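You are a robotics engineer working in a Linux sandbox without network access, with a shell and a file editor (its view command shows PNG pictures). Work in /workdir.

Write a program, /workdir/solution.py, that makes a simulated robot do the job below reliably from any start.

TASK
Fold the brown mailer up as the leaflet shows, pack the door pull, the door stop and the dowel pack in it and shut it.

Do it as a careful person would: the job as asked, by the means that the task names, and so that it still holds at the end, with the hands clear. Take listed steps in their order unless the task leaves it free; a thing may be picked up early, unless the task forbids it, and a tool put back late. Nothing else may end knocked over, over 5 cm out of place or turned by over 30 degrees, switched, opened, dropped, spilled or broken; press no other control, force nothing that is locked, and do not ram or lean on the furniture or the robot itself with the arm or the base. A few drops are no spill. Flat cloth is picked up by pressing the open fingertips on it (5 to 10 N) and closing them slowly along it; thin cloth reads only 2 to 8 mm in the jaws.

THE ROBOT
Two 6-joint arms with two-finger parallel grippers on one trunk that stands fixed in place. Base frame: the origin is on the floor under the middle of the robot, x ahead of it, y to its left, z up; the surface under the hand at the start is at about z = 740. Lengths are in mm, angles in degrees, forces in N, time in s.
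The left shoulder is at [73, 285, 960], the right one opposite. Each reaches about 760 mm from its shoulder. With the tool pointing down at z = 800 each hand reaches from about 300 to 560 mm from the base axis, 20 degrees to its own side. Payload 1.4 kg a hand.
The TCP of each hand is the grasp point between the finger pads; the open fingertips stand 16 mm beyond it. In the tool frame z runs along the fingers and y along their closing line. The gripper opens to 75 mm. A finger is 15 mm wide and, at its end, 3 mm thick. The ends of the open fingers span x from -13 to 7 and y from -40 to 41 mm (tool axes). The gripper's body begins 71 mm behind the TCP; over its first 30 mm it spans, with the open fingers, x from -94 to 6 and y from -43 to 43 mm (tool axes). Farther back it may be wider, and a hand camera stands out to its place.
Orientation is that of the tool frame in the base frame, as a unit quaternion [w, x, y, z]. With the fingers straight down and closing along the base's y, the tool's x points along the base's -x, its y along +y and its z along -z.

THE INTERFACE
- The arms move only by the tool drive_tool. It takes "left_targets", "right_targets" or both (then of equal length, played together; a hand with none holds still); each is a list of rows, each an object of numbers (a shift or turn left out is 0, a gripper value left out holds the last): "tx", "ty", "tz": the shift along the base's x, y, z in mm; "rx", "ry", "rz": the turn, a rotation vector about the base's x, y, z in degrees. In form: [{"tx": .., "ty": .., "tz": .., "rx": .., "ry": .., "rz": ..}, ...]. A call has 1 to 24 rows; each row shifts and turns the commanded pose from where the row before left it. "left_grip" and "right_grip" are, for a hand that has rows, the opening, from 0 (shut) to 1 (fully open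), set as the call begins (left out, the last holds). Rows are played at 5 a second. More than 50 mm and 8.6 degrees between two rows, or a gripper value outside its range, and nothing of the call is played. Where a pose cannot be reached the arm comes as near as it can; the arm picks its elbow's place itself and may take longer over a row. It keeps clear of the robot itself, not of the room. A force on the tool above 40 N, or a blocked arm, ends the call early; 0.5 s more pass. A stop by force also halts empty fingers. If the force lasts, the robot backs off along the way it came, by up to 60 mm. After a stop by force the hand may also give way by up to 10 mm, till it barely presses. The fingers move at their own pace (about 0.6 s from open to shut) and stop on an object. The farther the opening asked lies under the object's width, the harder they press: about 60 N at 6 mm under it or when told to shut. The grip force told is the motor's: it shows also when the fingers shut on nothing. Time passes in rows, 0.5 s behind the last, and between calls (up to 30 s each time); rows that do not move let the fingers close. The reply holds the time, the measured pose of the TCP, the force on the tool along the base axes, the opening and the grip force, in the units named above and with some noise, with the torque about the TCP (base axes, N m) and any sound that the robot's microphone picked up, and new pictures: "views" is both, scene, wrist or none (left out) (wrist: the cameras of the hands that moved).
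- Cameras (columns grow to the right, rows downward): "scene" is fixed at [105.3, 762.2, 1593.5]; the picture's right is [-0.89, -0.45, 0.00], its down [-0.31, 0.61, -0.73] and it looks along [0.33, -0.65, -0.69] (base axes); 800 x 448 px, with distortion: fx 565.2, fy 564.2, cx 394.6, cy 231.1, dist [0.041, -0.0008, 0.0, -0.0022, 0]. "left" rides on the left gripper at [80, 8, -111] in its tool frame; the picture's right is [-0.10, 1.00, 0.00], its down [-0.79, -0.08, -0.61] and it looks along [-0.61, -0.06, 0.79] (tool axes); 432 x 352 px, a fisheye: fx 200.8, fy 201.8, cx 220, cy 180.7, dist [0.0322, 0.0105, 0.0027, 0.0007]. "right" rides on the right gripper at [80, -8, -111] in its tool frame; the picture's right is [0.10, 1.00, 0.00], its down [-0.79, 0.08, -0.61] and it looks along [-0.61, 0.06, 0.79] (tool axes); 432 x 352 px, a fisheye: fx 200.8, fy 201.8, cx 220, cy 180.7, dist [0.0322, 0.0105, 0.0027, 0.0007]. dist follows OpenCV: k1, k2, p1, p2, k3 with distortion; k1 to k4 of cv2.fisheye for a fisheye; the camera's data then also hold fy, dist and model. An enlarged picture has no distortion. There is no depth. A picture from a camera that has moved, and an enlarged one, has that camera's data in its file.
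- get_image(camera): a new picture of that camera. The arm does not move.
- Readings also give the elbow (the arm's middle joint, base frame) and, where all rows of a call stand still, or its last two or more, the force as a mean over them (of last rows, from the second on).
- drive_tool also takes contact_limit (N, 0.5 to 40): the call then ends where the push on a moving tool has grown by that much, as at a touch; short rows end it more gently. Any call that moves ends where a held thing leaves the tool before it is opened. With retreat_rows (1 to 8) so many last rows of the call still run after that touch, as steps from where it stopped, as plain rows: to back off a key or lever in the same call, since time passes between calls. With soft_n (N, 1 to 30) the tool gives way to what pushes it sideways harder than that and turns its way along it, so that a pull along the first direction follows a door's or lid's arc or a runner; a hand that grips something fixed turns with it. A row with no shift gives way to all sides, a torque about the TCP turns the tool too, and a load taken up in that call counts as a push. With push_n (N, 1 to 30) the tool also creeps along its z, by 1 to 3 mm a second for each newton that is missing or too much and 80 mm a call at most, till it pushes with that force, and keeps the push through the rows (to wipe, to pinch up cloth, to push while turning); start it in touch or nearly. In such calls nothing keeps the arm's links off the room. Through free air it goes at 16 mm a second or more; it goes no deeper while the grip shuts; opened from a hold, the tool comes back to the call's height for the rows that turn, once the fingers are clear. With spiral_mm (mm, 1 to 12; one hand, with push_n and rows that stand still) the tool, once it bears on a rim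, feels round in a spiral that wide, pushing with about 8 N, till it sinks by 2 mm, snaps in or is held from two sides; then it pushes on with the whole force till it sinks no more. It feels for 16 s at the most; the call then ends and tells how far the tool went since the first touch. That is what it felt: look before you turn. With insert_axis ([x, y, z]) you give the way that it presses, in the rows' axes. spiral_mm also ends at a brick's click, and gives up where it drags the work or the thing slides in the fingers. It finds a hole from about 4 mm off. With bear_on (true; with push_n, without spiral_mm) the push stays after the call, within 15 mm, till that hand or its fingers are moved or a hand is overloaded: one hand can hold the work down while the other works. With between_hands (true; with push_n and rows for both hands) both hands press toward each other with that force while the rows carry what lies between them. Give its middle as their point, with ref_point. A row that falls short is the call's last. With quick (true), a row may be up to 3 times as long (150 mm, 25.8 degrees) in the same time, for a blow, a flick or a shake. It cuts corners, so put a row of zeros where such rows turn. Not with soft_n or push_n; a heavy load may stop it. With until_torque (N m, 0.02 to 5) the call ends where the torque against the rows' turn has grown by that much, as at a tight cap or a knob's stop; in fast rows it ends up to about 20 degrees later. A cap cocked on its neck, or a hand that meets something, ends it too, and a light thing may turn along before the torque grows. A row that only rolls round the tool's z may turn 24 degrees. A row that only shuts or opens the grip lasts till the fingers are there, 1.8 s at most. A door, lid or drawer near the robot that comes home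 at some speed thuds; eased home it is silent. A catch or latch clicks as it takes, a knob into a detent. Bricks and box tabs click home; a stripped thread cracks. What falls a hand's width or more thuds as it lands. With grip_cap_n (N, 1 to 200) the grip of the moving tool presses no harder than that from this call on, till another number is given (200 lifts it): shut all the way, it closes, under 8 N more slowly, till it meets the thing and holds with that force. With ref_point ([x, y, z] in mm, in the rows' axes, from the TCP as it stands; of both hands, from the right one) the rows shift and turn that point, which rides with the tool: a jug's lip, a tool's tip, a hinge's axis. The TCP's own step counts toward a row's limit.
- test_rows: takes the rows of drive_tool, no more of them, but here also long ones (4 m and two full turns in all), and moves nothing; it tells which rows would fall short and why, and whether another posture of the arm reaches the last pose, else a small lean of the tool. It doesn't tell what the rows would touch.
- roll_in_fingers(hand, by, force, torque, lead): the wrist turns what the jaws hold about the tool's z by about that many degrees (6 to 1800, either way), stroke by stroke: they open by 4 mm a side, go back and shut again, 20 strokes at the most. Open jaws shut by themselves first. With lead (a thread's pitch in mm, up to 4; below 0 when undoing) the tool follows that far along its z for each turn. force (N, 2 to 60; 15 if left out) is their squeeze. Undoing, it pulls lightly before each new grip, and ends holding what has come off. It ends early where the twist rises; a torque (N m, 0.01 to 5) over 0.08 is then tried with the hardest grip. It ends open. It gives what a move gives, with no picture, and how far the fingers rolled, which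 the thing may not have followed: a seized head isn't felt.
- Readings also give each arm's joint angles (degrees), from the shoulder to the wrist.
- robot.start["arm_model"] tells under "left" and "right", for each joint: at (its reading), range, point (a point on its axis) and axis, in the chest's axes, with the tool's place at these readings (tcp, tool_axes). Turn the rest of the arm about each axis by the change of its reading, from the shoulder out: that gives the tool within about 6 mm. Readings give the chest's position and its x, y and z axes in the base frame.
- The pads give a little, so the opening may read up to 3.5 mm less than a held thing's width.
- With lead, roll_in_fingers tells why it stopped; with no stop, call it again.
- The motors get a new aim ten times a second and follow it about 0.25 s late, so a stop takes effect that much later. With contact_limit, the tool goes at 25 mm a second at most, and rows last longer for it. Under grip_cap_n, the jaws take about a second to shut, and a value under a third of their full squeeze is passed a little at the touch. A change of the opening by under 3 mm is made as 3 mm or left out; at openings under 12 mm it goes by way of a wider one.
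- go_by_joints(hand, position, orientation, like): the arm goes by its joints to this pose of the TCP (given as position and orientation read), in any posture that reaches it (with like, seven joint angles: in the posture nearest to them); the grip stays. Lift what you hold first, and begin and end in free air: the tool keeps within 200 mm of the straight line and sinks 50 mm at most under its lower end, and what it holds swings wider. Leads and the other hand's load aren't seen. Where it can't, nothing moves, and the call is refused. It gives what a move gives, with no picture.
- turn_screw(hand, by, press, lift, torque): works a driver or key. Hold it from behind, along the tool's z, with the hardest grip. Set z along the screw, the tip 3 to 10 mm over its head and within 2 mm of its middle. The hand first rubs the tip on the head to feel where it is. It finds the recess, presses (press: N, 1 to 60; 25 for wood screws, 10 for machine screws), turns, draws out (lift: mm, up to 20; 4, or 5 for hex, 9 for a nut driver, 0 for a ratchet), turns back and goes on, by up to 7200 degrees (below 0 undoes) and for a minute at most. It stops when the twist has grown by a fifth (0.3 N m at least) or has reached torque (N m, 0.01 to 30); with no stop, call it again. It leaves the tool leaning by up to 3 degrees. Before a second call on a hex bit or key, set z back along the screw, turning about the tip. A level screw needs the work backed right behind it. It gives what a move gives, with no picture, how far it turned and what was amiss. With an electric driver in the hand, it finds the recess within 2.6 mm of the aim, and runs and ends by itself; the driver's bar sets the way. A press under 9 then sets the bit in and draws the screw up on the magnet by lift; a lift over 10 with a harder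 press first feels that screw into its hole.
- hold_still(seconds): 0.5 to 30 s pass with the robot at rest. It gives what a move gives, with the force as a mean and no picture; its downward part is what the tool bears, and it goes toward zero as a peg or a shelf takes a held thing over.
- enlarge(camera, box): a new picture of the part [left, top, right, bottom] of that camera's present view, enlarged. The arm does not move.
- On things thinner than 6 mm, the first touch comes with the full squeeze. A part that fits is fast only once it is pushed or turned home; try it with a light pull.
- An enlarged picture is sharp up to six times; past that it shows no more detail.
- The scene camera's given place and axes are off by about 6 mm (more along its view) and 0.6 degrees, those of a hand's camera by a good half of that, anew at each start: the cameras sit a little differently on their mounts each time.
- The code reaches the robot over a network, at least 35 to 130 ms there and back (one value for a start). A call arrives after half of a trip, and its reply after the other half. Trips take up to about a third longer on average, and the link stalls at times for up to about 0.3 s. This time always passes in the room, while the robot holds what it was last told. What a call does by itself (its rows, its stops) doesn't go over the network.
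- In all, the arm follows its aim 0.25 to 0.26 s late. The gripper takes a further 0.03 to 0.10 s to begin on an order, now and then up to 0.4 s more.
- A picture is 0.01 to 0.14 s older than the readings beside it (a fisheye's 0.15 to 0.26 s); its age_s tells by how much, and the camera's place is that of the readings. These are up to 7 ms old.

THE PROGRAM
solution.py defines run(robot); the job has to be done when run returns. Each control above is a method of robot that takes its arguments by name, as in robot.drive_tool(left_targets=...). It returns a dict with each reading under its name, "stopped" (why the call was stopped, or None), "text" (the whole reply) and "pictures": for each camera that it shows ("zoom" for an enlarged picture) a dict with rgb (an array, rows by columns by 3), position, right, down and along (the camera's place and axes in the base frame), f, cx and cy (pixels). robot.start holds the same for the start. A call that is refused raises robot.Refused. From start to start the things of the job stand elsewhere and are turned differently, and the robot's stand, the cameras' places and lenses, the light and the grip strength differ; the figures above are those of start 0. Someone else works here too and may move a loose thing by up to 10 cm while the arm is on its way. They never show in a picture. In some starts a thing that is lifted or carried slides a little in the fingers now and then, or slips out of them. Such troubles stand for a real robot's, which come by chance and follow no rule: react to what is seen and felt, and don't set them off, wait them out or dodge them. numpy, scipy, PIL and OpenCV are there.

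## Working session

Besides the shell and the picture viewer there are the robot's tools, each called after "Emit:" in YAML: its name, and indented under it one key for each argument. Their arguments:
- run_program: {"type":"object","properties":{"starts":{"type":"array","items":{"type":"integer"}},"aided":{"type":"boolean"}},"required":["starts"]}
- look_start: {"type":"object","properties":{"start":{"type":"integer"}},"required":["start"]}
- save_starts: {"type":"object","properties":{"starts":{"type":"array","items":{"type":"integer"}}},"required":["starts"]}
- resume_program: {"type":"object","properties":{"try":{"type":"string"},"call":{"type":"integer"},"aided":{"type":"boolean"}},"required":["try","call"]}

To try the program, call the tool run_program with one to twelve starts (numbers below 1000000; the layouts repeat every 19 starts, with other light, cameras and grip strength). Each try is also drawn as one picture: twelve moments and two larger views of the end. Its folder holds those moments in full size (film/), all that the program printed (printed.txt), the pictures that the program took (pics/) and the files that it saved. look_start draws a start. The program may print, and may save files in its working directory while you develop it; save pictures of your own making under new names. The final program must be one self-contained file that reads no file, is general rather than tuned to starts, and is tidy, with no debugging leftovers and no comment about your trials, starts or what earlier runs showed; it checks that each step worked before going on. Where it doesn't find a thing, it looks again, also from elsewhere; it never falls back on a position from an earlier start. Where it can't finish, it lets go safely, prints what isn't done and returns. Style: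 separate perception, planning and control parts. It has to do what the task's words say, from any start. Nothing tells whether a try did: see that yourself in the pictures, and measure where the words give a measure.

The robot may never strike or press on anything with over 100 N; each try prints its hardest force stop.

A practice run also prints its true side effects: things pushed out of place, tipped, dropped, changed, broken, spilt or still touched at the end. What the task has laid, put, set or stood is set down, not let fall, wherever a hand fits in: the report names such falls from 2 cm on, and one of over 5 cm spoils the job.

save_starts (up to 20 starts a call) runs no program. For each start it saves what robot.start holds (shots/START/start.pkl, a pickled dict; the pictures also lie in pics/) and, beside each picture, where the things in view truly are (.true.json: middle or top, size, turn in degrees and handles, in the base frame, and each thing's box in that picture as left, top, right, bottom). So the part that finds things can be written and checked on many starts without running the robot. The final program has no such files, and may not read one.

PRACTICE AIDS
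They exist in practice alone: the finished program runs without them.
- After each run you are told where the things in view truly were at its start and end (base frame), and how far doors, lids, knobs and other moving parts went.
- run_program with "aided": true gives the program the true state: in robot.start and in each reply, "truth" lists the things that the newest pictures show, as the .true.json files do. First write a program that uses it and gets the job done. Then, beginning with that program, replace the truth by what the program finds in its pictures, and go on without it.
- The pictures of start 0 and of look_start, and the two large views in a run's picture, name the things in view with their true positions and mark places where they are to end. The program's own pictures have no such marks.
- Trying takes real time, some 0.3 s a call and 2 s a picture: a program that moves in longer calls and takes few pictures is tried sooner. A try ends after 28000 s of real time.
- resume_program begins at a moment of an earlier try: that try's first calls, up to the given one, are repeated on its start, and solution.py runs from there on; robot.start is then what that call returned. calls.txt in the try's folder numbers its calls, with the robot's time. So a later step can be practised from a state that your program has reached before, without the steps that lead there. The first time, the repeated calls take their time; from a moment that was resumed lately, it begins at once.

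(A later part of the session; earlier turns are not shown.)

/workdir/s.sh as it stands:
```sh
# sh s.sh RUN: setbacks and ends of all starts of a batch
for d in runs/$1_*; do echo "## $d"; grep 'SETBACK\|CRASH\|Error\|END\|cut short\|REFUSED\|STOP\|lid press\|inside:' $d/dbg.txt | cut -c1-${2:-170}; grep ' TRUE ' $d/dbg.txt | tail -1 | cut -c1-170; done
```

Emit:
run_program:
  starts: [26,31,34,36,37,38]
  aided: true

```text
start 26: the program ran to its end; ended at 761 s after 300 calls; force stops 0; side effects: none; picture: runs/107_start26/film.png
truly, at the start (base frame, mm): brown mailer middle [377.0, 8.0, 741.0], turned -99.0 degrees; door pull middle [326.0, 421.0, 748.0], turned 169.0 degrees; brown mailer inside top [381.0, 7.0, 743.0], turned -99.0 degrees; door stop middle [426.0, -435.0, 748.0], turned 173.0 degrees; dowel pack middle [592.0, -265.0, 748.0], turned -109.0 degrees; brown mailer left front ear middle [301.0, 156.0, 741.0], turned to -0.0 degrees (shut 90.0, open 0.0); brown mailer front wall middle [278.0, 25.0, 741.0], turned to 0.0 degrees (shut 90.0, open 0.0); brown mailer left outer wall middle [401.0, 151.0, 741.0], turned to 0.0 degrees (shut 90.0, open 0.0); brown mailer left wall top middle [407.0, 190.0, 741.0], turned to 0.0 degrees (shut 90.0, open 0.0); brown mailer left inner wall middle [414.0, 229.0, 741.0], turned to 0.0 degrees (shut 90.0, open 0.0); brown mailer right wall top middle [346.0, -174.0, 741.0], turned to 0.0 degrees (shut 90.0, open 0.0); brown mailer right inner wall middle [340.0, -213.0, 741.0], turned to 0.0 degrees (shut 90.0, open 0.0); brown mailer left back ear middle [497.0, 124.0, 741.0], turned to 0.0 degrees (shut 90.0, open 0.0); brown mailer right front ear middle [257.0, -108.0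, 741.0], turned to -0.0 degrees (shut 90.0, open 0.0); brown mailer right outer wall middle [353.0, -135.0, 741.0], turned to 0.0 degrees (shut 90.0, open 0.0); brown mailer back wall middle [476.0, -8.0, 741.0], turned to -0.0 degrees (shut 90.0, open 0.0)
truly, at the end (base frame, mm): brown mailer middle [407.0, -10.0, 741.0], turned -75.0 degrees; door pull middle [326.0, 421.0, 748.0], turned 169.0 degrees; brown mailer inside top [411.0, -9.0, 743.0], turned -75.0 degrees; door stop middle [387.0, -507.0, 748.0], turned -90.0 degrees; dowel pack middle [291.0, -429.0, 748.0], turned -149.0 degrees; brown mailer left inner wall middle [349.0, 207.0, 742.0], turned to -0.0 degrees (shut 90.0, open 0.0); brown mailer left wall top middle [359.0, 169.0, 742.0], turned to 0.0 degrees (shut 90.0, open 0.0); brown mailer left lid wing middle [461.0, 133.0, 875.0], turned to -1.2 degrees (shut 90.0, open 0.0); brown mailer right inner wall middle [465.0, -227.0, 742.0], turned to -0.0 degrees (shut 90.0, open 0.0); brown mailer left front ear middle [306.0, 102.0, 776.0], turned to -0.8 degrees (shut 90.0, open 0.0); brown mailer left outer wall middle [370.0, 130.0, 742.0], turned to 0.0 degrees (shut 90.0, open 0.0); brown mailer left back ear middle [452.0, 138.0, 774.0], turned to -23.3 degrees (shut 90.0, open 0.0); brown mailer right wall top middle [455.0, -189.0, 742.0], turned to 0.0 degrees (shut 90.0, open 0.0); brown mailer right front ear middle [396.0, -121.0, 780.0], turned to 90.6 degrees (shut 90.0, open 0.0)
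truly, parts that move: brown mailer left front ear turns from 90 (shut) to 0 (open) degrees: -0 at the start, -11.4 to 0.1 on the way, -0.8 at the end; brown mailer front wall turns from 90 (shut) to 0 (open) degrees: 0 at the start, 0 to 140.5 on the way, 82.9 at the end; brown mailer left outer wall turns from 90 (shut) to 0 (open) degrees: 0 at the start, 0 to 0.2 on the way, 0 at the end; brown mailer left wall top turns from 90 (shut) to 0 (open) degrees: 0 at the start, 0 to 0.1 on the way, 0 at the end; brown mailer left inner wall turns from 90 (shut) to 0 (open) degrees: 0 at the start, 0 to 0 on the way, -0 at the end; brown mailer right wall top turns from 90 (shut) to 0 (open) degrees: 0 at the start, 0 to 0 on the way, 0 at the end; brown mailer right inner wall turns from 90 (shut) to 0 (open) degrees: 0 at the start, 0 to 0 on the way, -0 at the end; brown mailer left back ear turns from 90 (shut) to 0 (open) degrees: 0 at the start, -47.1 to 0 on the way, -23.3 at the end
Stopped, because the left arm finds no free way. Not done: fold the left back ear in; fold the left front ear in; roll the left side wall over and click it home; roll the right side wall over and click it home; pack the door pull; pack the door stop; pack the dowel pack; shut the lid.

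start 31: the program ran to its end; ended at 488 s after 223 calls; force stops 0; side effects: none; picture: runs/107_start31/film.png
truly, at the start (base frame, mm): brown mailer middle [359.0, -135.0, 741.0], turned -77.0 degrees; door pull middle [564.0, 326.0, 748.0], turned 63.0 degrees; brown mailer inside top [363.0, -134.0, 743.0], turned -77.0 degrees; door stop middle [588.0, -351.0, 748.0], turned 61.0 degrees; dowel pack middle [460.0, -478.0, 748.0], turned 80.0 degrees; brown mailer left wall top middle [317.0, 46.0, 741.0], turned to 0.0 degrees (shut 90.0, open 0.0); brown mailer left outer wall middle [326.0, 7.0, 741.0], turned to 0.0 degrees (shut 90.0, open 0.0); brown mailer left front ear middle [232.0, -27.0, 741.0], turned to -0.0 degrees (shut 90.0, open 0.0); brown mailer left inner wall middle [308.0, 84.0, 741.0], turned to 0.0 degrees (shut 90.0, open 0.0); brown mailer left back ear middle [425.0, 18.0, 741.0], turned to 0.0 degrees (shut 90.0, open 0.0); brown mailer front wall middle [261.0, -157.0, 741.0], turned to 0.0 degrees (shut 90.0, open 0.0); brown mailer back wall middle [457.0, -112.0, 741.0], turned to -0.0 degrees (shut 90.0, open 0.0); brown mailer left lid wing middle [526.0, 32.0, 741.0], turned to 0.0 degrees (shut 90.0, open 0.0); brown mailer right front ear middle [293.0, -287.0, 741.0], turned to -0.0 degrees (shut 90.0, open 0.0); brown mailer right inner wall middle [410.0, -353.0, 741.0], turned to 0.0 degrees (shut 90.0, open 0.0); brown mailer lid middle [553.0, -89.0, 741.0], turned to -0.0 degrees (shut 90.0, open 0.0)
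truly, at the end (base frame, mm): brown mailer middle [429.0, 1.0, 744.0], turned -135.0 degrees; door pull middle [473.0, 508.0, 748.0], turned 147.0 degrees; brown mailer inside top [431.0, -2.0, 745.0], turned -135.0 degrees; door stop middle [447.0, -580.0, 748.0], turned -7.0 degrees; dowel pack middle [460.0, -478.0, 748.0], turned 80.0 degrees; brown mailer right inner wall middle [270.0, -158.0, 744.0], turned to 0.6 degrees (shut 90.0, open 0.0); brown mailer right lid wing middle [482.0, -229.0, 742.0], turned to 0.0 degrees (shut 90.0, open 0.0); brown mailer right back ear middle [404.0, -164.0, 742.0], turned to 0.7 degrees (shut 90.0, open 0.0); brown mailer right wall top middle [298.0, -130.0, 744.0], turned to 0.5 degrees (shut 90.0, open 0.0); brown mailer right outer wall middle [326.0, -102.0, 744.0], turned to 0.0 degrees (shut 90.0, open 0.0); brown mailer left front ear middle [457.0, 162.0, 764.0], turned to -0.0 degrees (shut 90.0, open 0.0)
truly, parts that move: brown mailer left wall top turns from 90 (shut) to 0 (open) degrees: 0 at the start, 0 to 0.1 on the way, 0.1 at the end; brown mailer left outer wall turns from 90 (shut) to 0 (open) degrees: 0 at the start, 0 to 0.1 on the way, -0 at the end; brown mailer left front ear turns from 90 (shut) to 0 (open) degrees: -0 at the start, -0 to 0.3 on the way, -0 at the end; brown mailer left inner wall turns from 90 (shut) to 0 (open) degrees: 0 at the start, 0 to 0 on the way, -0 at the end; brown mailer left back ear turns from 90 (shut) to 0 (open) degrees: 0 at the start, 0 to 0 on the way, -0 at the end; brown mailer front wall turns from 90 (shut) to 0 (open) degrees: 0 at the start, 0 to 60 on the way, 30 at the end; brown mailer back wall turns from 90 (shut) to 0 (open) degrees: -0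 at the start, -0 to 3.1 on the way, 2.3 at the end; brown mailer left lid wing turns from 90 (shut) to 0 (open) degrees: 0 at the start, -0.2 to 0 on the way, -0.2 at the end
Stopped, because the back wall did not stay lifted. Not done: lift the back wall; fold the back wall up; fold the front wall up; fold the right back ear in; fold the right front ear in; fold the left back ear in; fold the left front ear in; roll the left side wall over and click it home; roll the right side wall over and click it home; pack the door pull; pack the door stop; pack the dowel pack; shut the lid.

start 34: the program ran to its end; ended at 1410 s after 612 calls; force stops 0; side effects: none; picture: runs/107_start34/film.png
truly, at the start (base frame, mm): brown mailer middle [404.0, -89.0, 741.0], turned 40.0 degrees; door pull middle [373.0, 333.0, 748.0], turned 37.0 degrees; brown mailer inside top [402.0, -86.0, 743.0], turned 40.0 degrees; door stop middle [469.0, -408.0, 748.0], turned -77.0 degrees; dowel pack middle [592.0, -385.0, 748.0], turned 36.0 degrees; brown mailer lid middle [276.0, 63.0, 741.0], turned to -0.0 degrees (shut 90.0, open 0.0); brown mailer back wall middle [340.0, -12.0, 741.0], turned to -0.0 degrees (shut 90.0, open 0.0); brown mailer left lid wing middle [181.0, -16.0, 741.0], turned to 0.0 degrees (shut 90.0, open 0.0); brown mailer tuck flap middle [215.0, 136.0, 741.0], turned to -0.0 degrees (shut 90.0, open 0.0); brown mailer left back ear middle [238.0, -99.0, 741.0], turned to 0.0 degrees (shut 90.0, open 0.0); brown mailer right lid wing middle [371.0, 144.0, 741.0], turned to 0.0 degrees (shut 90.0, open 0.0); brown mailer right back ear middle [443.0, 73.0, 741.0], turned to 0.0 degrees (shut 90.0, open 0.0); brown mailer left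 outer wall middle [293.0, -183.0, 741.0], turned to 0.0 degrees (shut 90.0, open 0.0); brown mailer left wall top middle [263.0, -208.0, 741.0], turned to 0.0 degrees (shut 90.0, open 0.0); brown mailer right outer wall middle [515.0, 4.0, 741.0], turned to -0.0 degrees (shut 90.0, open 0.0); brown mailer left inner wall middle [233.0, -233.0, 741.0], turned to 0.0 degrees (shut 90.0, open 0.0)
truly, at the end (base frame, mm): brown mailer tuck flap middle [526.0, -207.0, 836.0], turned to 60.0 degrees (shut 90.0, open 0.0); brown mailer front wall middle [541.0, -199.0, 778.0], turned to 91.0 degrees (shut 90.0, open 0.0)
truly, parts that move: brown mailer lid turns from 90 (shut) to 0 (open) degrees: -0 at the start, -15.9 to 87 on the way, 68.7 at the end; brown mailer back wall turns from 90 (shut) to 0 (open) degrees: -0 at the start, -0 to 153.7 on the way, 91 at the end; brown mailer left lid wing turns from 90 (shut) to 0 (open) degrees: 0 at the start, -7.8 to 96.1 on the way, 88.8 at the end; brown mailer tuck flap turns from 90 (shut) to 0 (open) degrees: -0 at the start, -0 to 127.2 on the way, 60 at the end; brown mailer left back ear turns from 90 (shut) to 0 (open) degrees: 0 at the start, -53.5 to 141.7 on the way, 89.6 at the end; brown mailer right lid wing turns from 90 (shut) to 0 (open) degrees: 0 at the start, 0 to 95.9 on the way, 88.8 at the end; brown mailer right back ear turns from 90 (shut) to 0 (open) degrees: 0 at the start, -53.5 to 153.6 on the way, 89.6 at the end; brown mailer left outer wall turns from 90 (shut) to 0 (open) degrees: 0 at the start, 0 to 90.3 on the way, 89.6 at the end
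Stopped, because the fingers missed the card. Not done: shut the lid.

start 36: the program ran to its end; ended at 267 s after 125 calls; force stops 0; side effects: none; picture: runs/107_start36/film.png
truly, at the start (base frame, mm): brown mailer middle [428.0, -50.0, 741.0], turned -76.0 degrees; door pull middle [460.0, 273.0, 748.0], turned -46.0 degrees; brown mailer inside top [432.0, -50.0, 743.0], turned -76.0 degrees; door stop middle [317.0, -288.0, 748.0], turned 139.0 degrees; dowel pack middle [668.0, -311.0, 748.0], turned 138.0 degrees; brown mailer right front ear middle [363.0, -204.0, 741.0], turned to -0.0 degrees (shut 90.0, open 0.0); brown mailer right outer wall middle [462.0, -191.0, 741.0], turned to 0.0 degrees (shut 90.0, open 0.0); brown mailer front wall middle [331.0, -74.0, 741.0], turned to 0.0 degrees (shut 90.0, open 0.0); brown mailer left front ear middle [300.0, 56.0, 741.0], turned to -0.0 degrees (shut 90.0, open 0.0); brown mailer right wall top middle [472.0, -230.0, 741.0], turned to 0.0 degrees (shut 90.0, open 0.0); brown mailer right inner wall middle [481.0, -268.0, 741.0], turned to 0.0 degrees (shut 90.0, open 0.0); brown mailer left outer wall middle [394.0, 90.0, 741.0], turned to 0.0 degrees (shut 90.0, open 0.0); brown mailer left wall top middle [385.0, 129.0, 741.0], turned to 0.0 degrees (shut 90.0, open 0.0); brown mailer left inner wall middle [375.0, 167.0, 741.0], turned to 0.0 degrees (shut 90.0, open 0.0); brown mailer right back ear middle [556.0, -157.0, 741.0], turned to 0.0 degrees (shut 90.0, open 0.0); brown mailer back wall middle [526.0, -27.0, 741.0], turned to -0.0 degrees (shut 90.0, open 0.0)
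truly, at the end (base frame, mm): brown mailer middle [428.0, -50.0, 741.0], turned -76.0 degrees; door pull middle [321.0, 434.0, 748.0], turned -94.0 degrees; brown mailer inside top [432.0, -50.0, 743.0], turned -76.0 degrees; door stop middle [314.0, -429.0, 748.0], turned -90.0 degrees; dowel pack middle [668.0, -311.0, 748.0], turned 138.0 degrees; brown mailer right front ear middle [363.0, -204.0, 741.0], turned to -0.0 degrees (shut 90.0, open 0.0); brown mailer right inner wall middle [481.0, -268.0, 741.0], turned to 0.0 degrees (shut 90.0, open 0.0); brown mailer right wall top middle [472.0, -230.0, 741.0], turned to 0.0 degrees (shut 90.0, open 0.0); brown mailer right outer wall middle [462.0, -191.0, 741.0], turned to 0.0 degrees (shut 90.0, open 0.0); brown mailer left inner wall middle [375.0, 167.0, 741.0], turned to 0.0 degrees (shut 90.0, open 0.0)
truly, parts that move: brown mailer right front ear turns from 90 (shut) to 0 (open) degrees: -0 at the start, -0 to -0 on the way, -0 at the end; brown mailer right outer wall turns from 90 (shut) to 0 (open) degrees: 0 at the start, 0 to 0 on the way, 0 at the end; brown mailer front wall turns from 90 (shut) to 0 (open) degrees: 0 at the start, 0 to 0 on the way, 0 at the end; brown mailer left front ear turns from 90 (shut) to 0 (open) degrees: -0 at the start, -0 to -0 on the way, -0 at the end; brown mailer right wall top turns from 90 (shut) to 0 (open) degrees: 0 at the start, 0 to 0 on the way, 0 at the end; brown mailer right inner wall turns from 90 (shut) to 0 (open) degrees: 0 at the start, 0 to 0 on the way, 0 at the end; brown mailer left outer wall turns from 90 (shut) to 0 (open) degrees: 0 at the start, 0 to 0 on the way, 0 at the end; brown mailer left wall top turns from 90 (shut) to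 0 (open) degrees: 0 at the start, 0 to 0 on the way, 0 at the end
Stopped, because the dowel pack cannot be reached. Not done: move the dowel pack out of the way; slide the mailer into reach; lift the front wall; lift the back wall; fold the back wall up; fold the front wall up; fold the right back ear in; fold the right front ear in; fold the left back ear in; fold the left front ear in; roll the left side wall over and click it home; roll the right side wall over and click it home; pack the door pull; pack the door stop; pack the dowel pack; shut the lid.

start 37: the program ran to its end; ended at 1420 s after 614 calls; force stops 0; side effects: none; picture: runs/107_start37/film.png
truly, at the start (base frame, mm): brown mailer middle [420.0, 149.0, 741.0], turned -72.0 degrees; door pull middle [609.0, 455.0, 748.0], turned -103.0 degrees; brown mailer inside top [423.0, 150.0, 743.0], turned -72.0 degrees; door stop middle [536.0, -220.0, 748.0], turned -23.0 degrees; dowel pack middle [681.0, -219.0, 748.0], turned -35.0 degrees; brown mailer left outer wall middle [375.0, 287.0, 741.0], turned to 0.0 degrees (shut 90.0, open 0.0); brown mailer left wall top middle [362.0, 325.0, 741.0], turned to 0.0 degrees (shut 90.0, open 0.0); brown mailer left front ear middle [284.0, 245.0, 741.0], turned to -0.0 degrees (shut 90.0, open 0.0); brown mailer left inner wall middle [350.0, 362.0, 741.0], turned to 0.0 degrees (shut 90.0, open 0.0); brown mailer left back ear middle [472.0, 307.0, 741.0], turned to 0.0 degrees (shut 90.0, open 0.0); brown mailer front wall middle [324.0, 118.0, 741.0], turned to 0.0 degrees (shut 90.0, open 0.0); brown mailer back wall middle [515.0, 180.0, 741.0], turned to -0.0 degrees (shut 90.0, open 0.0); brown mailer left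 lid wing middle [571.0, 329.0, 741.0], turned to 0.0 degrees (shut 90.0, open 0.0); brown mailer lid middle [609.0, 211.0, 741.0], turned to -0.0 degrees (shut 90.0, open 0.0); brown mailer right outer wall middle [464.0, 11.0, 741.0], turned to 0.0 degrees (shut 90.0, open 0.0); brown mailer right front ear middle [367.0, -9.0, 741.0], turned to -0.0 degrees (shut 90.0, open 0.0)
truly, at the end (base frame, mm): brown mailer front wall middle [529.0, -234.0, 778.0], turned to 89.3 degrees (shut 90.0, open 0.0)
truly, parts that move: brown mailer left outer wall turns from 90 (shut) to 0 (open) degrees: 0 at the start, 0 to 90.3 on the way, 89.6 at the end; brown mailer left wall top turns from 90 (shut) to 0 (open) degrees: 0 at the start, 0 to 98.1 on the way, 89.2 at the end; brown mailer left front ear turns from 90 (shut) to 0 (open) degrees: -0 at the start, -12.9 to 148.2 on the way, 89.6 at the end; brown mailer left inner wall turns from 90 (shut) to 0 (open) degrees: 0 at the start, 0 to 110.5 on the way, 90.3 at the end; brown mailer left back ear turns from 90 (shut) to 0 (open) degrees: 0 at the start, -29.3 to 155.5 on the way, 89.6 at the end; brown mailer front wall turns from 90 (shut) to 0 (open) degrees: 0 at the start, 0 to 141.3 on the way, 89.3 at the end; brown mailer back wall turns from 90 (shut) to 0 (open) degrees: -0 at the start, -0 to 147.5 on the way, 91 at the end; brown mailer left lid wing turns from 90 (shut) to 0 (open) degrees: 0 at the start, -9.2 to 96.5 on the way, 89.2 at the end
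The mailer is folded, packed and shut.

start 38: the program ran to its end; ended at 1178 s after 461 calls; force stops 0; side effects: fittings left dust is still touched; picture: runs/107_start38/film.png
truly, at the start (base frame, mm): brown mailer middle [299.0, -92.0, 741.0], turned -79.0 degrees; door pull middle [461.0, 186.0, 748.0], turned -121.0 degrees; brown mailer inside top [303.0, -91.0, 743.0], turned -79.0 degrees; door stop middle [433.0, -444.0, 748.0], turned -87.0 degrees; dowel pack middle [536.0, -273.0, 748.0], turned 114.0 degrees; brown mailer right outer wall middle [328.0, -234.0, 741.0], turned to -0.0 degrees (shut 90.0, open 0.0); brown mailer right wall top middle [336.0, -273.0, 741.0], turned to 0.0 degrees (shut 90.0, open 0.0); brown mailer left outer wall middle [271.0, 51.0, 741.0], turned to 0.0 degrees (shut 90.0, open 0.0); brown mailer right inner wall middle [344.0, -311.0, 741.0], turned to 0.0 degrees (shut 90.0, open 0.0); brown mailer right front ear middle [229.0, -242.0, 741.0], turned to -0.0 degrees (shut 90.0, open 0.0); brown mailer left front ear middle [176.0, 20.0, 741.0], turned to -0.0 degrees (shut 90.0, open 0.0); brown mailer left wall top middle [263.0, 90.0, 741.0], turned to 0.0 degrees (shut 90.0, open 0.0); brown mailer front wall middle [201.0, -111.0, 741.0], turned to 0.0 degrees (shut 90.0, open 0.0); brown mailer left back ear middle [370.0, 59.0, 741.0], turned to 0.0 degrees (shut 90.0, open 0.0); brown mailer right back ear middle [423.0, -203.0, 741.0], turned to 0.0 degrees (shut 90.0, open 0.0); brown mailer left inner wall middle [255.0, 128.0, 741.0], turned to 0.0 degrees (shut 90.0, open 0.0)
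truly, at the end (base frame, mm): brown mailer middle [294.0, 395.0, 828.0], turned -14.0 degrees; door pull middle [446.0, 476.0, 748.0], turned 175.0 degrees; door stop middle [433.0, -444.0, 748.0], turned -87.0 degrees; dowel pack middle [346.0, -461.0, 748.0], turned 29.0 degrees; brown mailer left inner wall middle [211.0, 420.0, 950.0], turned to 67.2 degrees (shut 90.0, open 0.0); brown mailer left wall top middle [175.0, 427.0, 942.0], turned to 33.9 degrees (shut 90.0, open 0.0); brown mailer left lid wing middle [263.0, 518.0, 987.0], turned to 45.3 degrees (shut 90.0, open 0.0); brown mailer left outer wall middle [186.0, 423.0, 905.0], turned to 48.4 degrees (shut 90.0, open 0.0); brown mailer left front ear middle [206.0, 378.0, 906.0], turned to 89.6 degrees (shut 90.0, open 0.0); brown mailer back wall middle [324.0, 473.0, 854.0], turned to 61.9 degrees (shut 90.0, open 0.0); brown mailer lid middle [368.0, 510.0, 934.0], turned to 4.6 degrees (shut 90.0, open 0.0); brown mailer front wall middle [293.0, 327.0, 864.0], turned to 83.6 degrees (shut 90.0, open 0.0); brown mailer tuck flap middle [410.0, 544.0, 1012.0], turned to 0.4 degrees (shut 90.0, open 0.0); brown mailer right back ear middle [417.0, 424.0, 825.0], turned to 90.0 degrees (shut 90.0, open 0.0); brown mailer right front ear middle [394.0, 332.0, 824.0], turned to 88.9 degrees (shut 90.0, open 0.0); brown mailer right lid wing middle [479.0, 483.0, 886.0], turned to 0.5 degrees (shut 90.0, open 0.0)
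truly, parts that move: brown mailer right outer wall turns from 90 (shut) to 0 (open) degrees: -0 at the start, -0 to 4.7 on the way, 0.7 at the end; brown mailer right wall top turns from 90 (shut) to 0 (open) degrees: 0 at the start, 0 to 0.2 on the way, 0.2 at the end; brown mailer left outer wall turns from 90 (shut) to 0 (open) degrees: 0 at the start, 0 to 90.3 on the way, 48.4 at the end; brown mailer right inner wall turns from 90 (shut) to 0 (open) degrees: 0 at the start, 0 to 0.1 on the way, 0.1 at the end; brown mailer right front ear turns from 90 (shut) to 0 (open) degrees: -0 at the start, -13.2 to 152.1 on the way, 88.9 at the end; brown mailer left front ear turns from 90 (shut) to 0 (open) degrees: -0 at the start, -13.2 to 153.5 on the way, 89.6 at the end; brown mailer left wall top turns from 90 (shut) to 0 (open) degrees: 0 at the start, 0 to 63.5 on the way, 33.9 at the end; brown mailer front wall turns from 90 (shut) to 0 (open) degrees: 0 at the start, 0 to 141.4 on the way, 83.6 at the end
Stopped, because the fingers missed the card. Not done: roll the left side wall over and click it home; roll the right side wall over and click it home; pack the door pull; pack the door stop; pack the dowel pack; shut the lid.
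```

```bash
cd /workdir && sh s.sh 107 200
```

```text
## runs/107_start26
[170] SETBACK the right arm finds no free way ['fold_front_wall:2544', 'hold_base:2475', 'travel:1315']
[238] SETBACK the left arm finds no free way ['fold_ear:2613', 'approach:2106', 'travel:1315']
[256] SETBACK the left arm finds no free way ['fold_ear:2613', 'approach:2106', 'travel:1315']
[274] SETBACK the left arm finds no free way ['fold_ear:2613', 'approach:2106', 'travel:1315']
[292] SETBACK the left arm finds no free way ['fold_ear:2613', 'approach:2106', 'travel:1315']
[300] END t=761
[293]  TRUE 409 -1 -74.8 tilt 0 back=79 front=87 Rbe=85 Rfe=91
## runs/107_start31
[156] SETBACK the back wall did not stay lifted ['lift_wall:2461']
[178] SETBACK the back wall did not stay lifted ['lift_wall:2461']
[197] SETBACK the back wall did not stay lifted ['lift_wall:2461']
[219] SETBACK the back wall did not stay lifted ['lift_wall:2461']
[223] END t=488
[220]  TRUE 418 -14 -137.1 tilt 2 back=2 front=30
## runs/107_start34
[425]   inside: u -75.3 56.3 v -37.6 3.1
[436] STOP stopped in row 6 (right hand): the held thing left the tool; the commanded pose is now the measured one []
[436] SETBACK a move was cut short ['pack:2272', 'new:2978', 'transfer:2293', 'take:2338', 'new:2978', 'go:1242', 'play:1259']
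[461]   inside: u -23.5 85.1 v -12.5 49.9
[480]   inside: u -88.1 -5.8 v 11.7 60.9
[563] SETBACK the tuck did not go in ['close_box:2759', 'press_lid:2898']
[575] lid press r tip [  0.9 -32.1  81.4] err [0.9 2.8 5.7] [ 0.7 -0.6  0.5] gap 74.7
[579] SETBACK the lid did not stay shut ['close_box:2759', 'press_lid:2911']
[592] SETBACK the fingers missed the card ['close_box:2751', 'bring_back:2579', 'grip_wall:2591', 'nip:2113']
[606] SETBACK the fingers missed the card ['close_box:2751', 'bring_back:2579', 'grip_wall:2591', 'nip:2113']
[612] END t=1410
[612]  TRUE None front=91 tuck=60
## runs/107_start36
[102] SETBACK the dowel pack cannot be reached ['clear_away:2228', 'park:2259', 'new:2978', 'transfer:2292']
[108] SETBACK the dowel pack cannot be reached ['clear_away:2228', 'park:2259', 'new:2978', 'transfer:2292']
[114] SETBACK the dowel pack cannot be reached ['clear_away:2228', 'park:2259', 'new:2978', 'transfer:2292']
[120] SETBACK the dowel pack cannot be reached ['clear_away:2228', 'park:2259', 'new:2978', 'transfer:2292']
[125] END t=267
[125]  TRUE 430 -66 -78.7 tilt 0 
## runs/107_start37
[74] SETBACK the door stop has been moved ['clear_away:2228', 'park:2259', 'new:2978', 'transfer:2293', 'take:2325']
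[165] SETBACK the back wall did not stay lifted ['lift_wall:2461']
[390] SETBACK the left arm cannot reach there ['pack:2272', 'new:2978', 'transfer:2293', 'take:2337', 'line:1136']
[409] SETBACK the left arm cannot reach there ['pack:2272', 'new:2978', 'transfer:2293', 'take:2337', 'line:1136']
[442]   inside: u -68.7 62.3 v -36.9 1.3
[463]   inside: u -23.6 88.3 v -9.7 41.7
[484]   inside: u -86.8 -5.5 v 7.4 54.6
[495] SETBACK the fingers missed the card ['close_box:2752', 'fold_wings:2785', 'nip:2113']
[512] SETBACK the fingers missed the card ['close_box:2752', 'fold_wings:2785', 'nip:2113']
[605] lid press r tip [ -1.1 -31.3  74.5] err [-1.1  3.3 -1.7] [ 1.2 -0.7  0.8] gap 74.8
[614] END t=1420
[611]  TRUE 582 -199 -62.1 tilt 0 back=91 front=89 Li=90 Lo=90 Lt=89 lid=91 Rfe=90 Ri=90 Ro=90 Rt=89 Rw=89 tuck=89
## runs/107_start38
[91] SETBACK the dowel pack has been moved ['clear_away:2228', 'park:2259', 'new:2978', 'transfer:2293', 'take:2325']
[170] SETBACK the back wall did not stay lifted ['lift_wall:2461']
[225] SETBACK the front wall did not stay up ['fold_front_wall:2559']
[369] SETBACK the side wall did not stay over ['fold_side:2657']
[396] STOP stopped in row 4 (left hand): the arm was blocked; the commanded pose is now the measured one []
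[396] SETBACK a move was cut short ['fold_side:2654', 'roll_side:2666', 'right_back_wall:2643', 'new:2978', 'go:1242', 'play:1259']
[427] SETBACK the fingers missed the card ['fold_side:2654', 'roll_side:2666', 'right_back_wall:2635', 'nip:2113']
[454] SETBACK the fingers missed the card ['fold_side:2654', 'roll_side:2666', 'right_back_wall:2635', 'nip:2113']
[461] END t=1178
[455]  TRUE 440 -23 -92.3 tilt 0 front=86 Lbe=77 Lfe=90 Li=67 Lo=48 Lt=34 Lw=39 Rbe=90 Rfe=89
```

```bash
cd /workdir && cat f/control.py
```

```text
from perception import *

NO_FORCE = np.zeros(3)
SHELF = 162, 852
ESCAPES = (0, 0), (60, 0), (130, 0), (210, 0), (290, 0), (20, 70), (90, 90)


class Setback(Exception):
    """A step did not go as planned."""


def require(condition, complaint):
    if not condition:
        raise Setback(complaint)


@lru_cache(None)
def hand_spheres(gap):
    """Centres, in the tool frame, and radii of spheres that cover the gripper and its camera."""
    spheres = [(x, s * (gap / 2 + r / 2), FINGERTIP - h, r) for s in (1, -1)
               for h, back, r in ((4, -4, 4), (12, -10, 4), (22, -17, 5), (36, -30, 8), (52, -48, 11), (64, -70, 12))
               for x in np.linspace(back, 6.5 - r, 1 + int((6.5 - back) / (1.6 * r)))]
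    wide = max(41, gap / 2 + 22) - 12
    spheres += [(x, y, -70, 14) for x in np.linspace(-82, -6, 5) for y in np.linspace(-wide, wide, 5)]
    spheres += [(-44, 0, z, 38) for z in (-100, -130, -160)] + [(x, 0, -128, 12) for x in (10, 30, 50)]
    return np.array(spheres + [(88, 0, -120, 26)])


def shelf_distance(points):
    return np.hypot(np.maximum(points[:, 0] - SHELF[0], 0), np.maximum(points[:, 2] - SHELF[1], 0))


def spacing(spheres, others):
    """Distance of each sphere from the nearest of some others."""
    return (np.linalg.norm(spheres[0][:, None] - others[0], axis=-1) - others[1]).min(1) - spheres[1]


class Arm:
    """Turns wanted fingertip poses and forces into joint aims that allow for soft joints, friction and play."""
    STIFFNESS = np.array([80, 80, 80, 10, 10, 10.0])
    FRICTION = np.array([0.35, 1.25, 0.88, 0.7, 0.82, 0.52])
    PLAY = np.array([0.19, 0.06, 0.05, 0.08, 0.1, 0.0])

    def __init__(self, name, start):
        self.name = name
        self.side = 1 if name == 'left' else -1
        self.stated = self.chain = Chain(start['arm_model'][name])
        self.base = self.stated.points[0] * [1, 1, 0] + TABLE * UP
        self.bias = np.array([0, 0, -0.25, 0, 0, 0])
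        self.point = np.array([0, 0, FINGERTIP])
        self.cargo = np.zeros((0, 4))
        self.grip = None
        self.adrift = False
        self.read(start)
        self.restart()

    def read(self, reply):
        rough = np.array(reply[self.name + '_joint angles'])[Chain.JOINTS]
        self.reading = self.stated.solve(np.array(reply[self.name + '_position']),
                                         from_quat(reply[self.name + '_orientation']), rough, steps=4)[0]
        self.gap = reply[self.name + '_finger_gap']
        self.gripping = self.gap > 0.9 and reply[self.name + '_gripper_force'] > 2

    def restart(self):
        """Plan on from where the arm stands."""
        self.aim = self.wanted = self.farthest = self.reading
        self.sense, self.trim = np.zeros(6), np.zeros(6)
        self.force = NO_FORCE
        self.queue = []
        self.played()

    def played(self):
        self.last_played = self.wanted, self.farthest, self.sense, self.trim, self.force

    def cancel(self):
        """Forget the rows that have not been played."""
        self.wanted, self.farthest, self.sense, self.trim, self.force = self.last_played
        self.queue, self.grip = [], None

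    @property
    def q(self):
        """The joint angles, which trail their motors by the play."""
        return self.reading - self.PLAY * self.last_played[2]

    def pose(self, q=None):
        """Place of the working point, and the tool axes."""
        tcp, rot = self.chain.pose(self.q if q is None else q)
        return tcp + rot @ self.point, rot

    def planned(self):
        return self.pose(self.wanted)

    def solve(self, place, rot, q):
        return self.chain.solve(place - rot @ self.point, rot, q)

    def posture(self, place, rot):
        """Joint readings for a pose, wherever the arm stands now, and by how much they miss it."""
        azimuth = heading(place - self.base)
        likely, best = -to_rotvec(leaning(azimuth).T @ rot)[2], None
        for roll in sorted((0, -80, 80), key=lambda roll: abs(roll - likely))[:2]:
            found = self.solve(place, rot, np.array([azimuth, 50, 60, 40, 90, roll]))
            best = found if best is None or found[1] < best[1] else best
            if best[1] < 0.1:
                break
        return best

    def margin(self, q):
        """Degrees left to the nearest joint limit."""
        return np.abs(q[:, None] - self.chain.range).min()

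    def spheres(self, q, gap=None, chain=None):
        """Centres and radii of spheres that cover the arm from the elbow on, with what it carries."""
        tcp, rot, points, directions = (chain or self.chain).links(q)
        gap = max(self.gap, (self.grip or 0) * JAW) if gap is None else gap
        hand = np.r_[hand_spheres(round(gap)), self.cargo]
        wrist = np.array([(points[3] + points[4]) / 2, points[4], points[4]]) + np.outer((-20, -32, 33), directions[4])
        links = np.r_[np.linspace(points[2], points[3], 9), wrist]
        return np.r_[tcp + hand[:, :3] @ rot.T, links], np.r_[hand[:, 3], [36] * 8, 47, 38, 39, 37]

    def room(self, q, things, beside=None, beyond=0, gap=None):
        """Least distance of the arm, from so far behind the fingertips on, to things, table, shelf and other arm."""
        points, sizes = self.spheres(q, gap)
        counted = np.linalg.norm(points - self.pose(q)[0], axis=1) >= beyond
        points, sizes = points[counted], sizes[counted]
        room = (np.min([things.query(points)[0], points[:, 2] - TABLE, shelf_distance(points)], 0) - sizes).min()
        return room if beside is None else min(room, spacing((points, sizes), beside).min() - 20)

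    def step(self, q, force):
        moved = q - self.farthest
        self.sense = np.where((moved * self.sense <= 0) & (np.abs(moved) > 0.15), np.sign(moved), self.sense)
        self.farthest = np.where(moved * self.sense > 0, q, self.farthest)
        self.wanted, self.force = q, force
        self.send(self.FRICTION * self.sense)

    def torque(self, force, at):
        """What the joints must give for a force at some point."""
        _, _, points, directions = self.chain.links(self.wanted)
        return np.cross(directions, at - points) @ force / 1000

    def send(self, lead, counter=NO_FORCE, at=NO_FORCE):
        torque = self.torque(self.force, self.planned()[0]) + self.torque(counter, at)
        aim = self.wanted + self.bias + self.trim + lead + self.PLAY * self.sense + np.degrees(torque / self.STIFFNESS)
        self.queue.append(np.clip(aim, self.chain.range[:, 0] + 0.3, self.chain.range[:, 1] - 0.3))

    def brace(self, counter=NO_FORCE, at=NO_FORCE):
        """Queue a row in which the arm stands firm in its friction and answers a force at some point."""
        self.send(0, counter, at)

    def line(self, place=None, rot=None, force=None, speed=120, spin=35, rows=1):
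        """Queue a straight move of the working point, ending with this force on what it touches."""
        p0, r0 = self.planned()
        f0 = self.force
        shift = np.zeros(3) if place is None else place - p0
        swing = np.zeros(3) if rot is None else to_rotvec(rot @ r0.T)
        force = f0 if force is None else np.asarray(force, float)
        rows = int(max(rows, np.ceil(5 * max(np.linalg.norm(shift) / speed, np.linalg.norm(swing) / spin) - 0.02)))
        for f in np.arange(1, rows + 1) / rows:
            q, miss = self.solve(p0 + f * shift, from_rotvec(f * swing) @ r0, self.wanted)
            require(miss < 15, f'the {self.name} arm cannot reach there')
            self.step(q, f0 + f * (force - f0))

    def press(self, force, rows=4):
        """Queue a push from where the arm stands, with enough in hand for the friction of the joints."""
        needed = np.degrees(self.torque(force, self.planned()[0]) / self.STIFFNESS) / self.FRICTION
        self.sense, self.farthest = np.where(np.abs(needed) > 0.7, np.sign(needed), self.sense), self.wanted
        self.line(force=force, rows=rows)

    def row(self, place, rot=None, force=None):
        """Queue a move that takes a single row, to keep in step with the other arm."""
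        self.line(place, rot, force, speed=np.inf, spin=np.inf)

    def shift(self, by=NO_FORCE, back=0, **options):
        """Queue a straight move by so much, and so far back along the fingers."""
        place, rot = self.planned()
        self.line(place + by - back * rot[:, 2], **options)

    def route(self, stations):
        """Postures, a row apart, of an eased move by the joints through some postures."""
        stations = np.array([self.wanted, *stations])
        poses = [self.pose(q) for q in stations]
        rows = [0.01 + max(np.abs(qb - qa).max() / 6, np.linalg.norm(b[0] - a[0]) / 32,
                           np.linalg.norm(to_rotvec(b[1] @ a[1].T)) / 6)
                for qa, qb, a, b in zip(stations, stations[1:], poses, poses[1:])]
        marks, count = np.r_[0, np.cumsum(rows)], 3 + int(sum(rows))
        at = marks[-1] * (1 - cos(180 * np.arange(1, count + 1) / count)) / 2
        return np.stack([np.interp(at, marks, joint) for joint in stations.T], 1)

    def correct(self):
        """Queue a nudge that takes out what is left of the error at the end of a free move."""
        error = self.wanted - self.q
        sense = np.where(np.abs(error) > 0.1, np.sign(error), self.sense)
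        nudge = np.where(np.abs(error) > 0.1, error + 0.8 * (self.FRICTION + self.PLAY) * (sense - self.sense), 0)
        self.queue.append(self.aim + nudge)
        self.sense, self.farthest = sense, self.wanted

    def stiffen(self):
        """Lean against whatever load has pushed the arm off its plan."""
        self.trim = np.clip(self.trim + 0.8 * (self.wanted - self.q), -9, 9)

    def relax(self, rows=3):
        """Queue rows in which the arm stops pressing and leaning."""
        force, trim = self.force, self.trim
        for f in np.linspace(1, 0, rows + 1)[1:]:
            self.trim = f * trim
            self.step(self.wanted, f * force)

    def use(self, finger=None, gap=None):
        """Work with the middle of the fingertips, or with the one fingertip that lies toward a direction."""
        gap = self.gap if gap is None else gap
        across = 0 if finger is None else np.sign(self.planned()[1][:, 1] @ finger) * gap / 2
        self.point = np.array([0, across, FINGERTIP])

    def open(self, gap):
        self.grip = float(np.clip(gap / JAW, 0, 1))

    @property
    def home(self):
        """Where the arm waits: high, on its own side and out of the other's way."""
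        return np.array([250, 470 * self.side, 960.0]), leaning(35 * self.side)


class Rig:
    """Plays the queued moves of both arms."""

    def __init__(self, robot):
        self.robot = robot
        self.left, self.right = self.arms = Arm('left', robot.start), Arm('right', robot.start)
        self.clicks = 0

    def other(self, arm):
        return self.left if arm is self.right else self.right

    def call(self, control, **arguments):
        try:
            reply = getattr(self.robot, control)(**arguments)
        except self.robot.Refused as refusal:
            raise Setback(f'the robot refused: {refusal}')
        if 'left_position' in reply:
            for arm in self.arms:
                arm.read(reply)
        self.clicks += sum(line.count('click') for line in reply['text'].splitlines() if 'heard' in line)
        return reply

    def go(self, still=0, **options):
        """Play what is queued, and then so many rows that stand still."""
        arms = [arm for arm in self.arms if arm.queue or arm.grip is not None]
        if not arms:
            return self.wait(still / 5) if still else None
        rows = {arm: [] for arm in arms}
        for i in range(max(1, *(len(arm.queue) for arm in arms)) + still):
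            steps = {}
            for arm in arms:
                p0, r0 = arm.stated.pose(arm.aim)
                arm.aim = arm.queue[i] if i < len(arm.queue) else arm.aim
                p1, r1 = arm.stated.pose(arm.aim)
                steps[arm] = np.r_[p1 - p0, to_rotvec(r1 @ r0.T)]
            parts = 1 + int(max(max(np.linalg.norm(s[:3]) / 49, np.linalg.norm(s[3:]) / 8.5) for s in steps.values()))
            for arm in arms:
                rows[arm] += [dict(zip(('tx', 'ty', 'tz', 'rx', 'ry', 'rz'), (steps[arm] / parts).tolist()))] * parts
        options.update({arm.name + '_grip': arm.grip for arm in arms if arm.grip is not None})
        for arm in arms:
            arm.queue, arm.grip = [], None
            arm.played()
        try:
            self.play(rows, options)
        except Setback:
            for arm in self.arms:
                arm.restart()
                arm.adrift = True
            raise
        for arm in arms:
            if arm.adrift and not arm.force.any() and arm.room(arm.wanted, cKDTree(self.obstacles())) > 6:
                self.anchor(arm)

    def play(self, rows, options):
        """Send rows, call by call; where the robot holds a row back a little, go on behind it."""
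        held_back = 0
        while any(rows.values()):
            reply = self.call('drive_tool', **{arm.name + '_targets': rows[arm][:24] for arm in rows}, **options)
            shorts = re.findall(r'(left|right) hand out of reach.*?row (\d+).*?short by ([\d.]+)', reply['text'])
            held_back += sum(float(by) for _, _, by in shorts)
            require(not reply['stopped'] and held_back < 30, 'a move was cut short')
            for name, _, _ in shorts:
                getattr(self, name).adrift = True
            done = min((int(row) for _, row, _ in shorts), default=24)
            rows = {arm: rest[done:] for arm, rest in rows.items()}

    def wait(self, seconds):
        self.call('hold_still', seconds=max(0.5, seconds))

    def anchor(self, arm):
        """In free air, tell the robot anew where the arm is to be, since a stop leaves that uncertain."""
        tcp, rot = arm.stated.pose(arm.aim)
        x, y, z, w = Rotation.from_matrix(rot).as_quat().tolist()
        with suppress(Setback):
            self.call('go_by_joints', hand=arm.name, position=tcp.tolist(), orientation=[w, x, y, z],
                      like=np.insert(arm.aim, 2, 0).tolist())
            arm.adrift = False

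    def obstacles(self):
        return np.zeros((1, 3))

    def travel(self, arm, place, rot):
        """Queue a move through free air, by the shortest of some ways that keeps clear of everything."""
        goal, miss = arm.posture(place, rot)
        require(miss < 15, f'the {arm.name} arm cannot reach there')
        things, other = cKDTree(self.obstacles()), self.other(arm)
        beside, start = other.spheres(other.wanted), arm.planned()[0]
        at_start, at_goal = (arm.room(q, things, beside) for q in (arm.wanted, goal))

        def raised(q, height, back):
            p, r = arm.pose(q)
            return arm.solve(p + height * UP - back * r[:, 2], r, q)[0]

        def ways():
            yield []
            home = arm.posture(*arm.home)[0]
            outs, ins = ([raised(q, *escape) for escape in ESCAPES] for q in (arm.wanted, goal))
            yield from sorted(([a, *via, b] for via in ([], [home], [raised(home, 130, 0)]) for a in outs for b in ins),
                              key=lambda way: np.abs(np.diff([arm.wanted, *way, goal], axis=0)).max(1).sum())

        def lack(q):
            here = arm.pose(q)[0]
            need = min(30, at_start + 0.2 * np.linalg.norm(here - start), at_goal + 0.2 * np.linalg.norm(here - place))
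            return (need - arm.room(q, things, beside)) * 20 / max(need, 12)

        least, best = 14, None
        for way in ways():
            route, worst = arm.route([*way, goal]), 0
            for q in route[np.argsort(np.arange(len(route)) % 4, kind='stable')]:
                worst = max(worst, lack(q))
                if worst >= least:
                    break
            else:
                least, best = worst, route
            if least < 3:
                break
        require(best is not None, f'the {arm.name} arm finds no free way')
        arm.trim = np.zeros(6)
        for q in best:
            arm.step(q, NO_FORCE)

    def settle(self, arm, tolerance=1.5):
        """Play what is queued and bring the arm onto its planned place."""
        self.go(still=2)
        for _ in range(3):
            if np.linalg.norm(arm.pose()[0] - arm.planned()[0]) > tolerance:
                arm.correct()
                self.go(still=2)

    def rest(self, *arms):
        """Send arms to where they wait; one that finds the other in its way goes last."""
        for turns_left, arm in zip(range(len(arms) * 2 - 2, -1, -1), arms * 2):
            arm.use()
            if np.linalg.norm(arm.planned()[0] - arm.home[0]) > 5:
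                try:
                    self.travel(arm, *arm.home)
                except Setback:
                    if turns_left < 2:
                        raise
                self.go()
```

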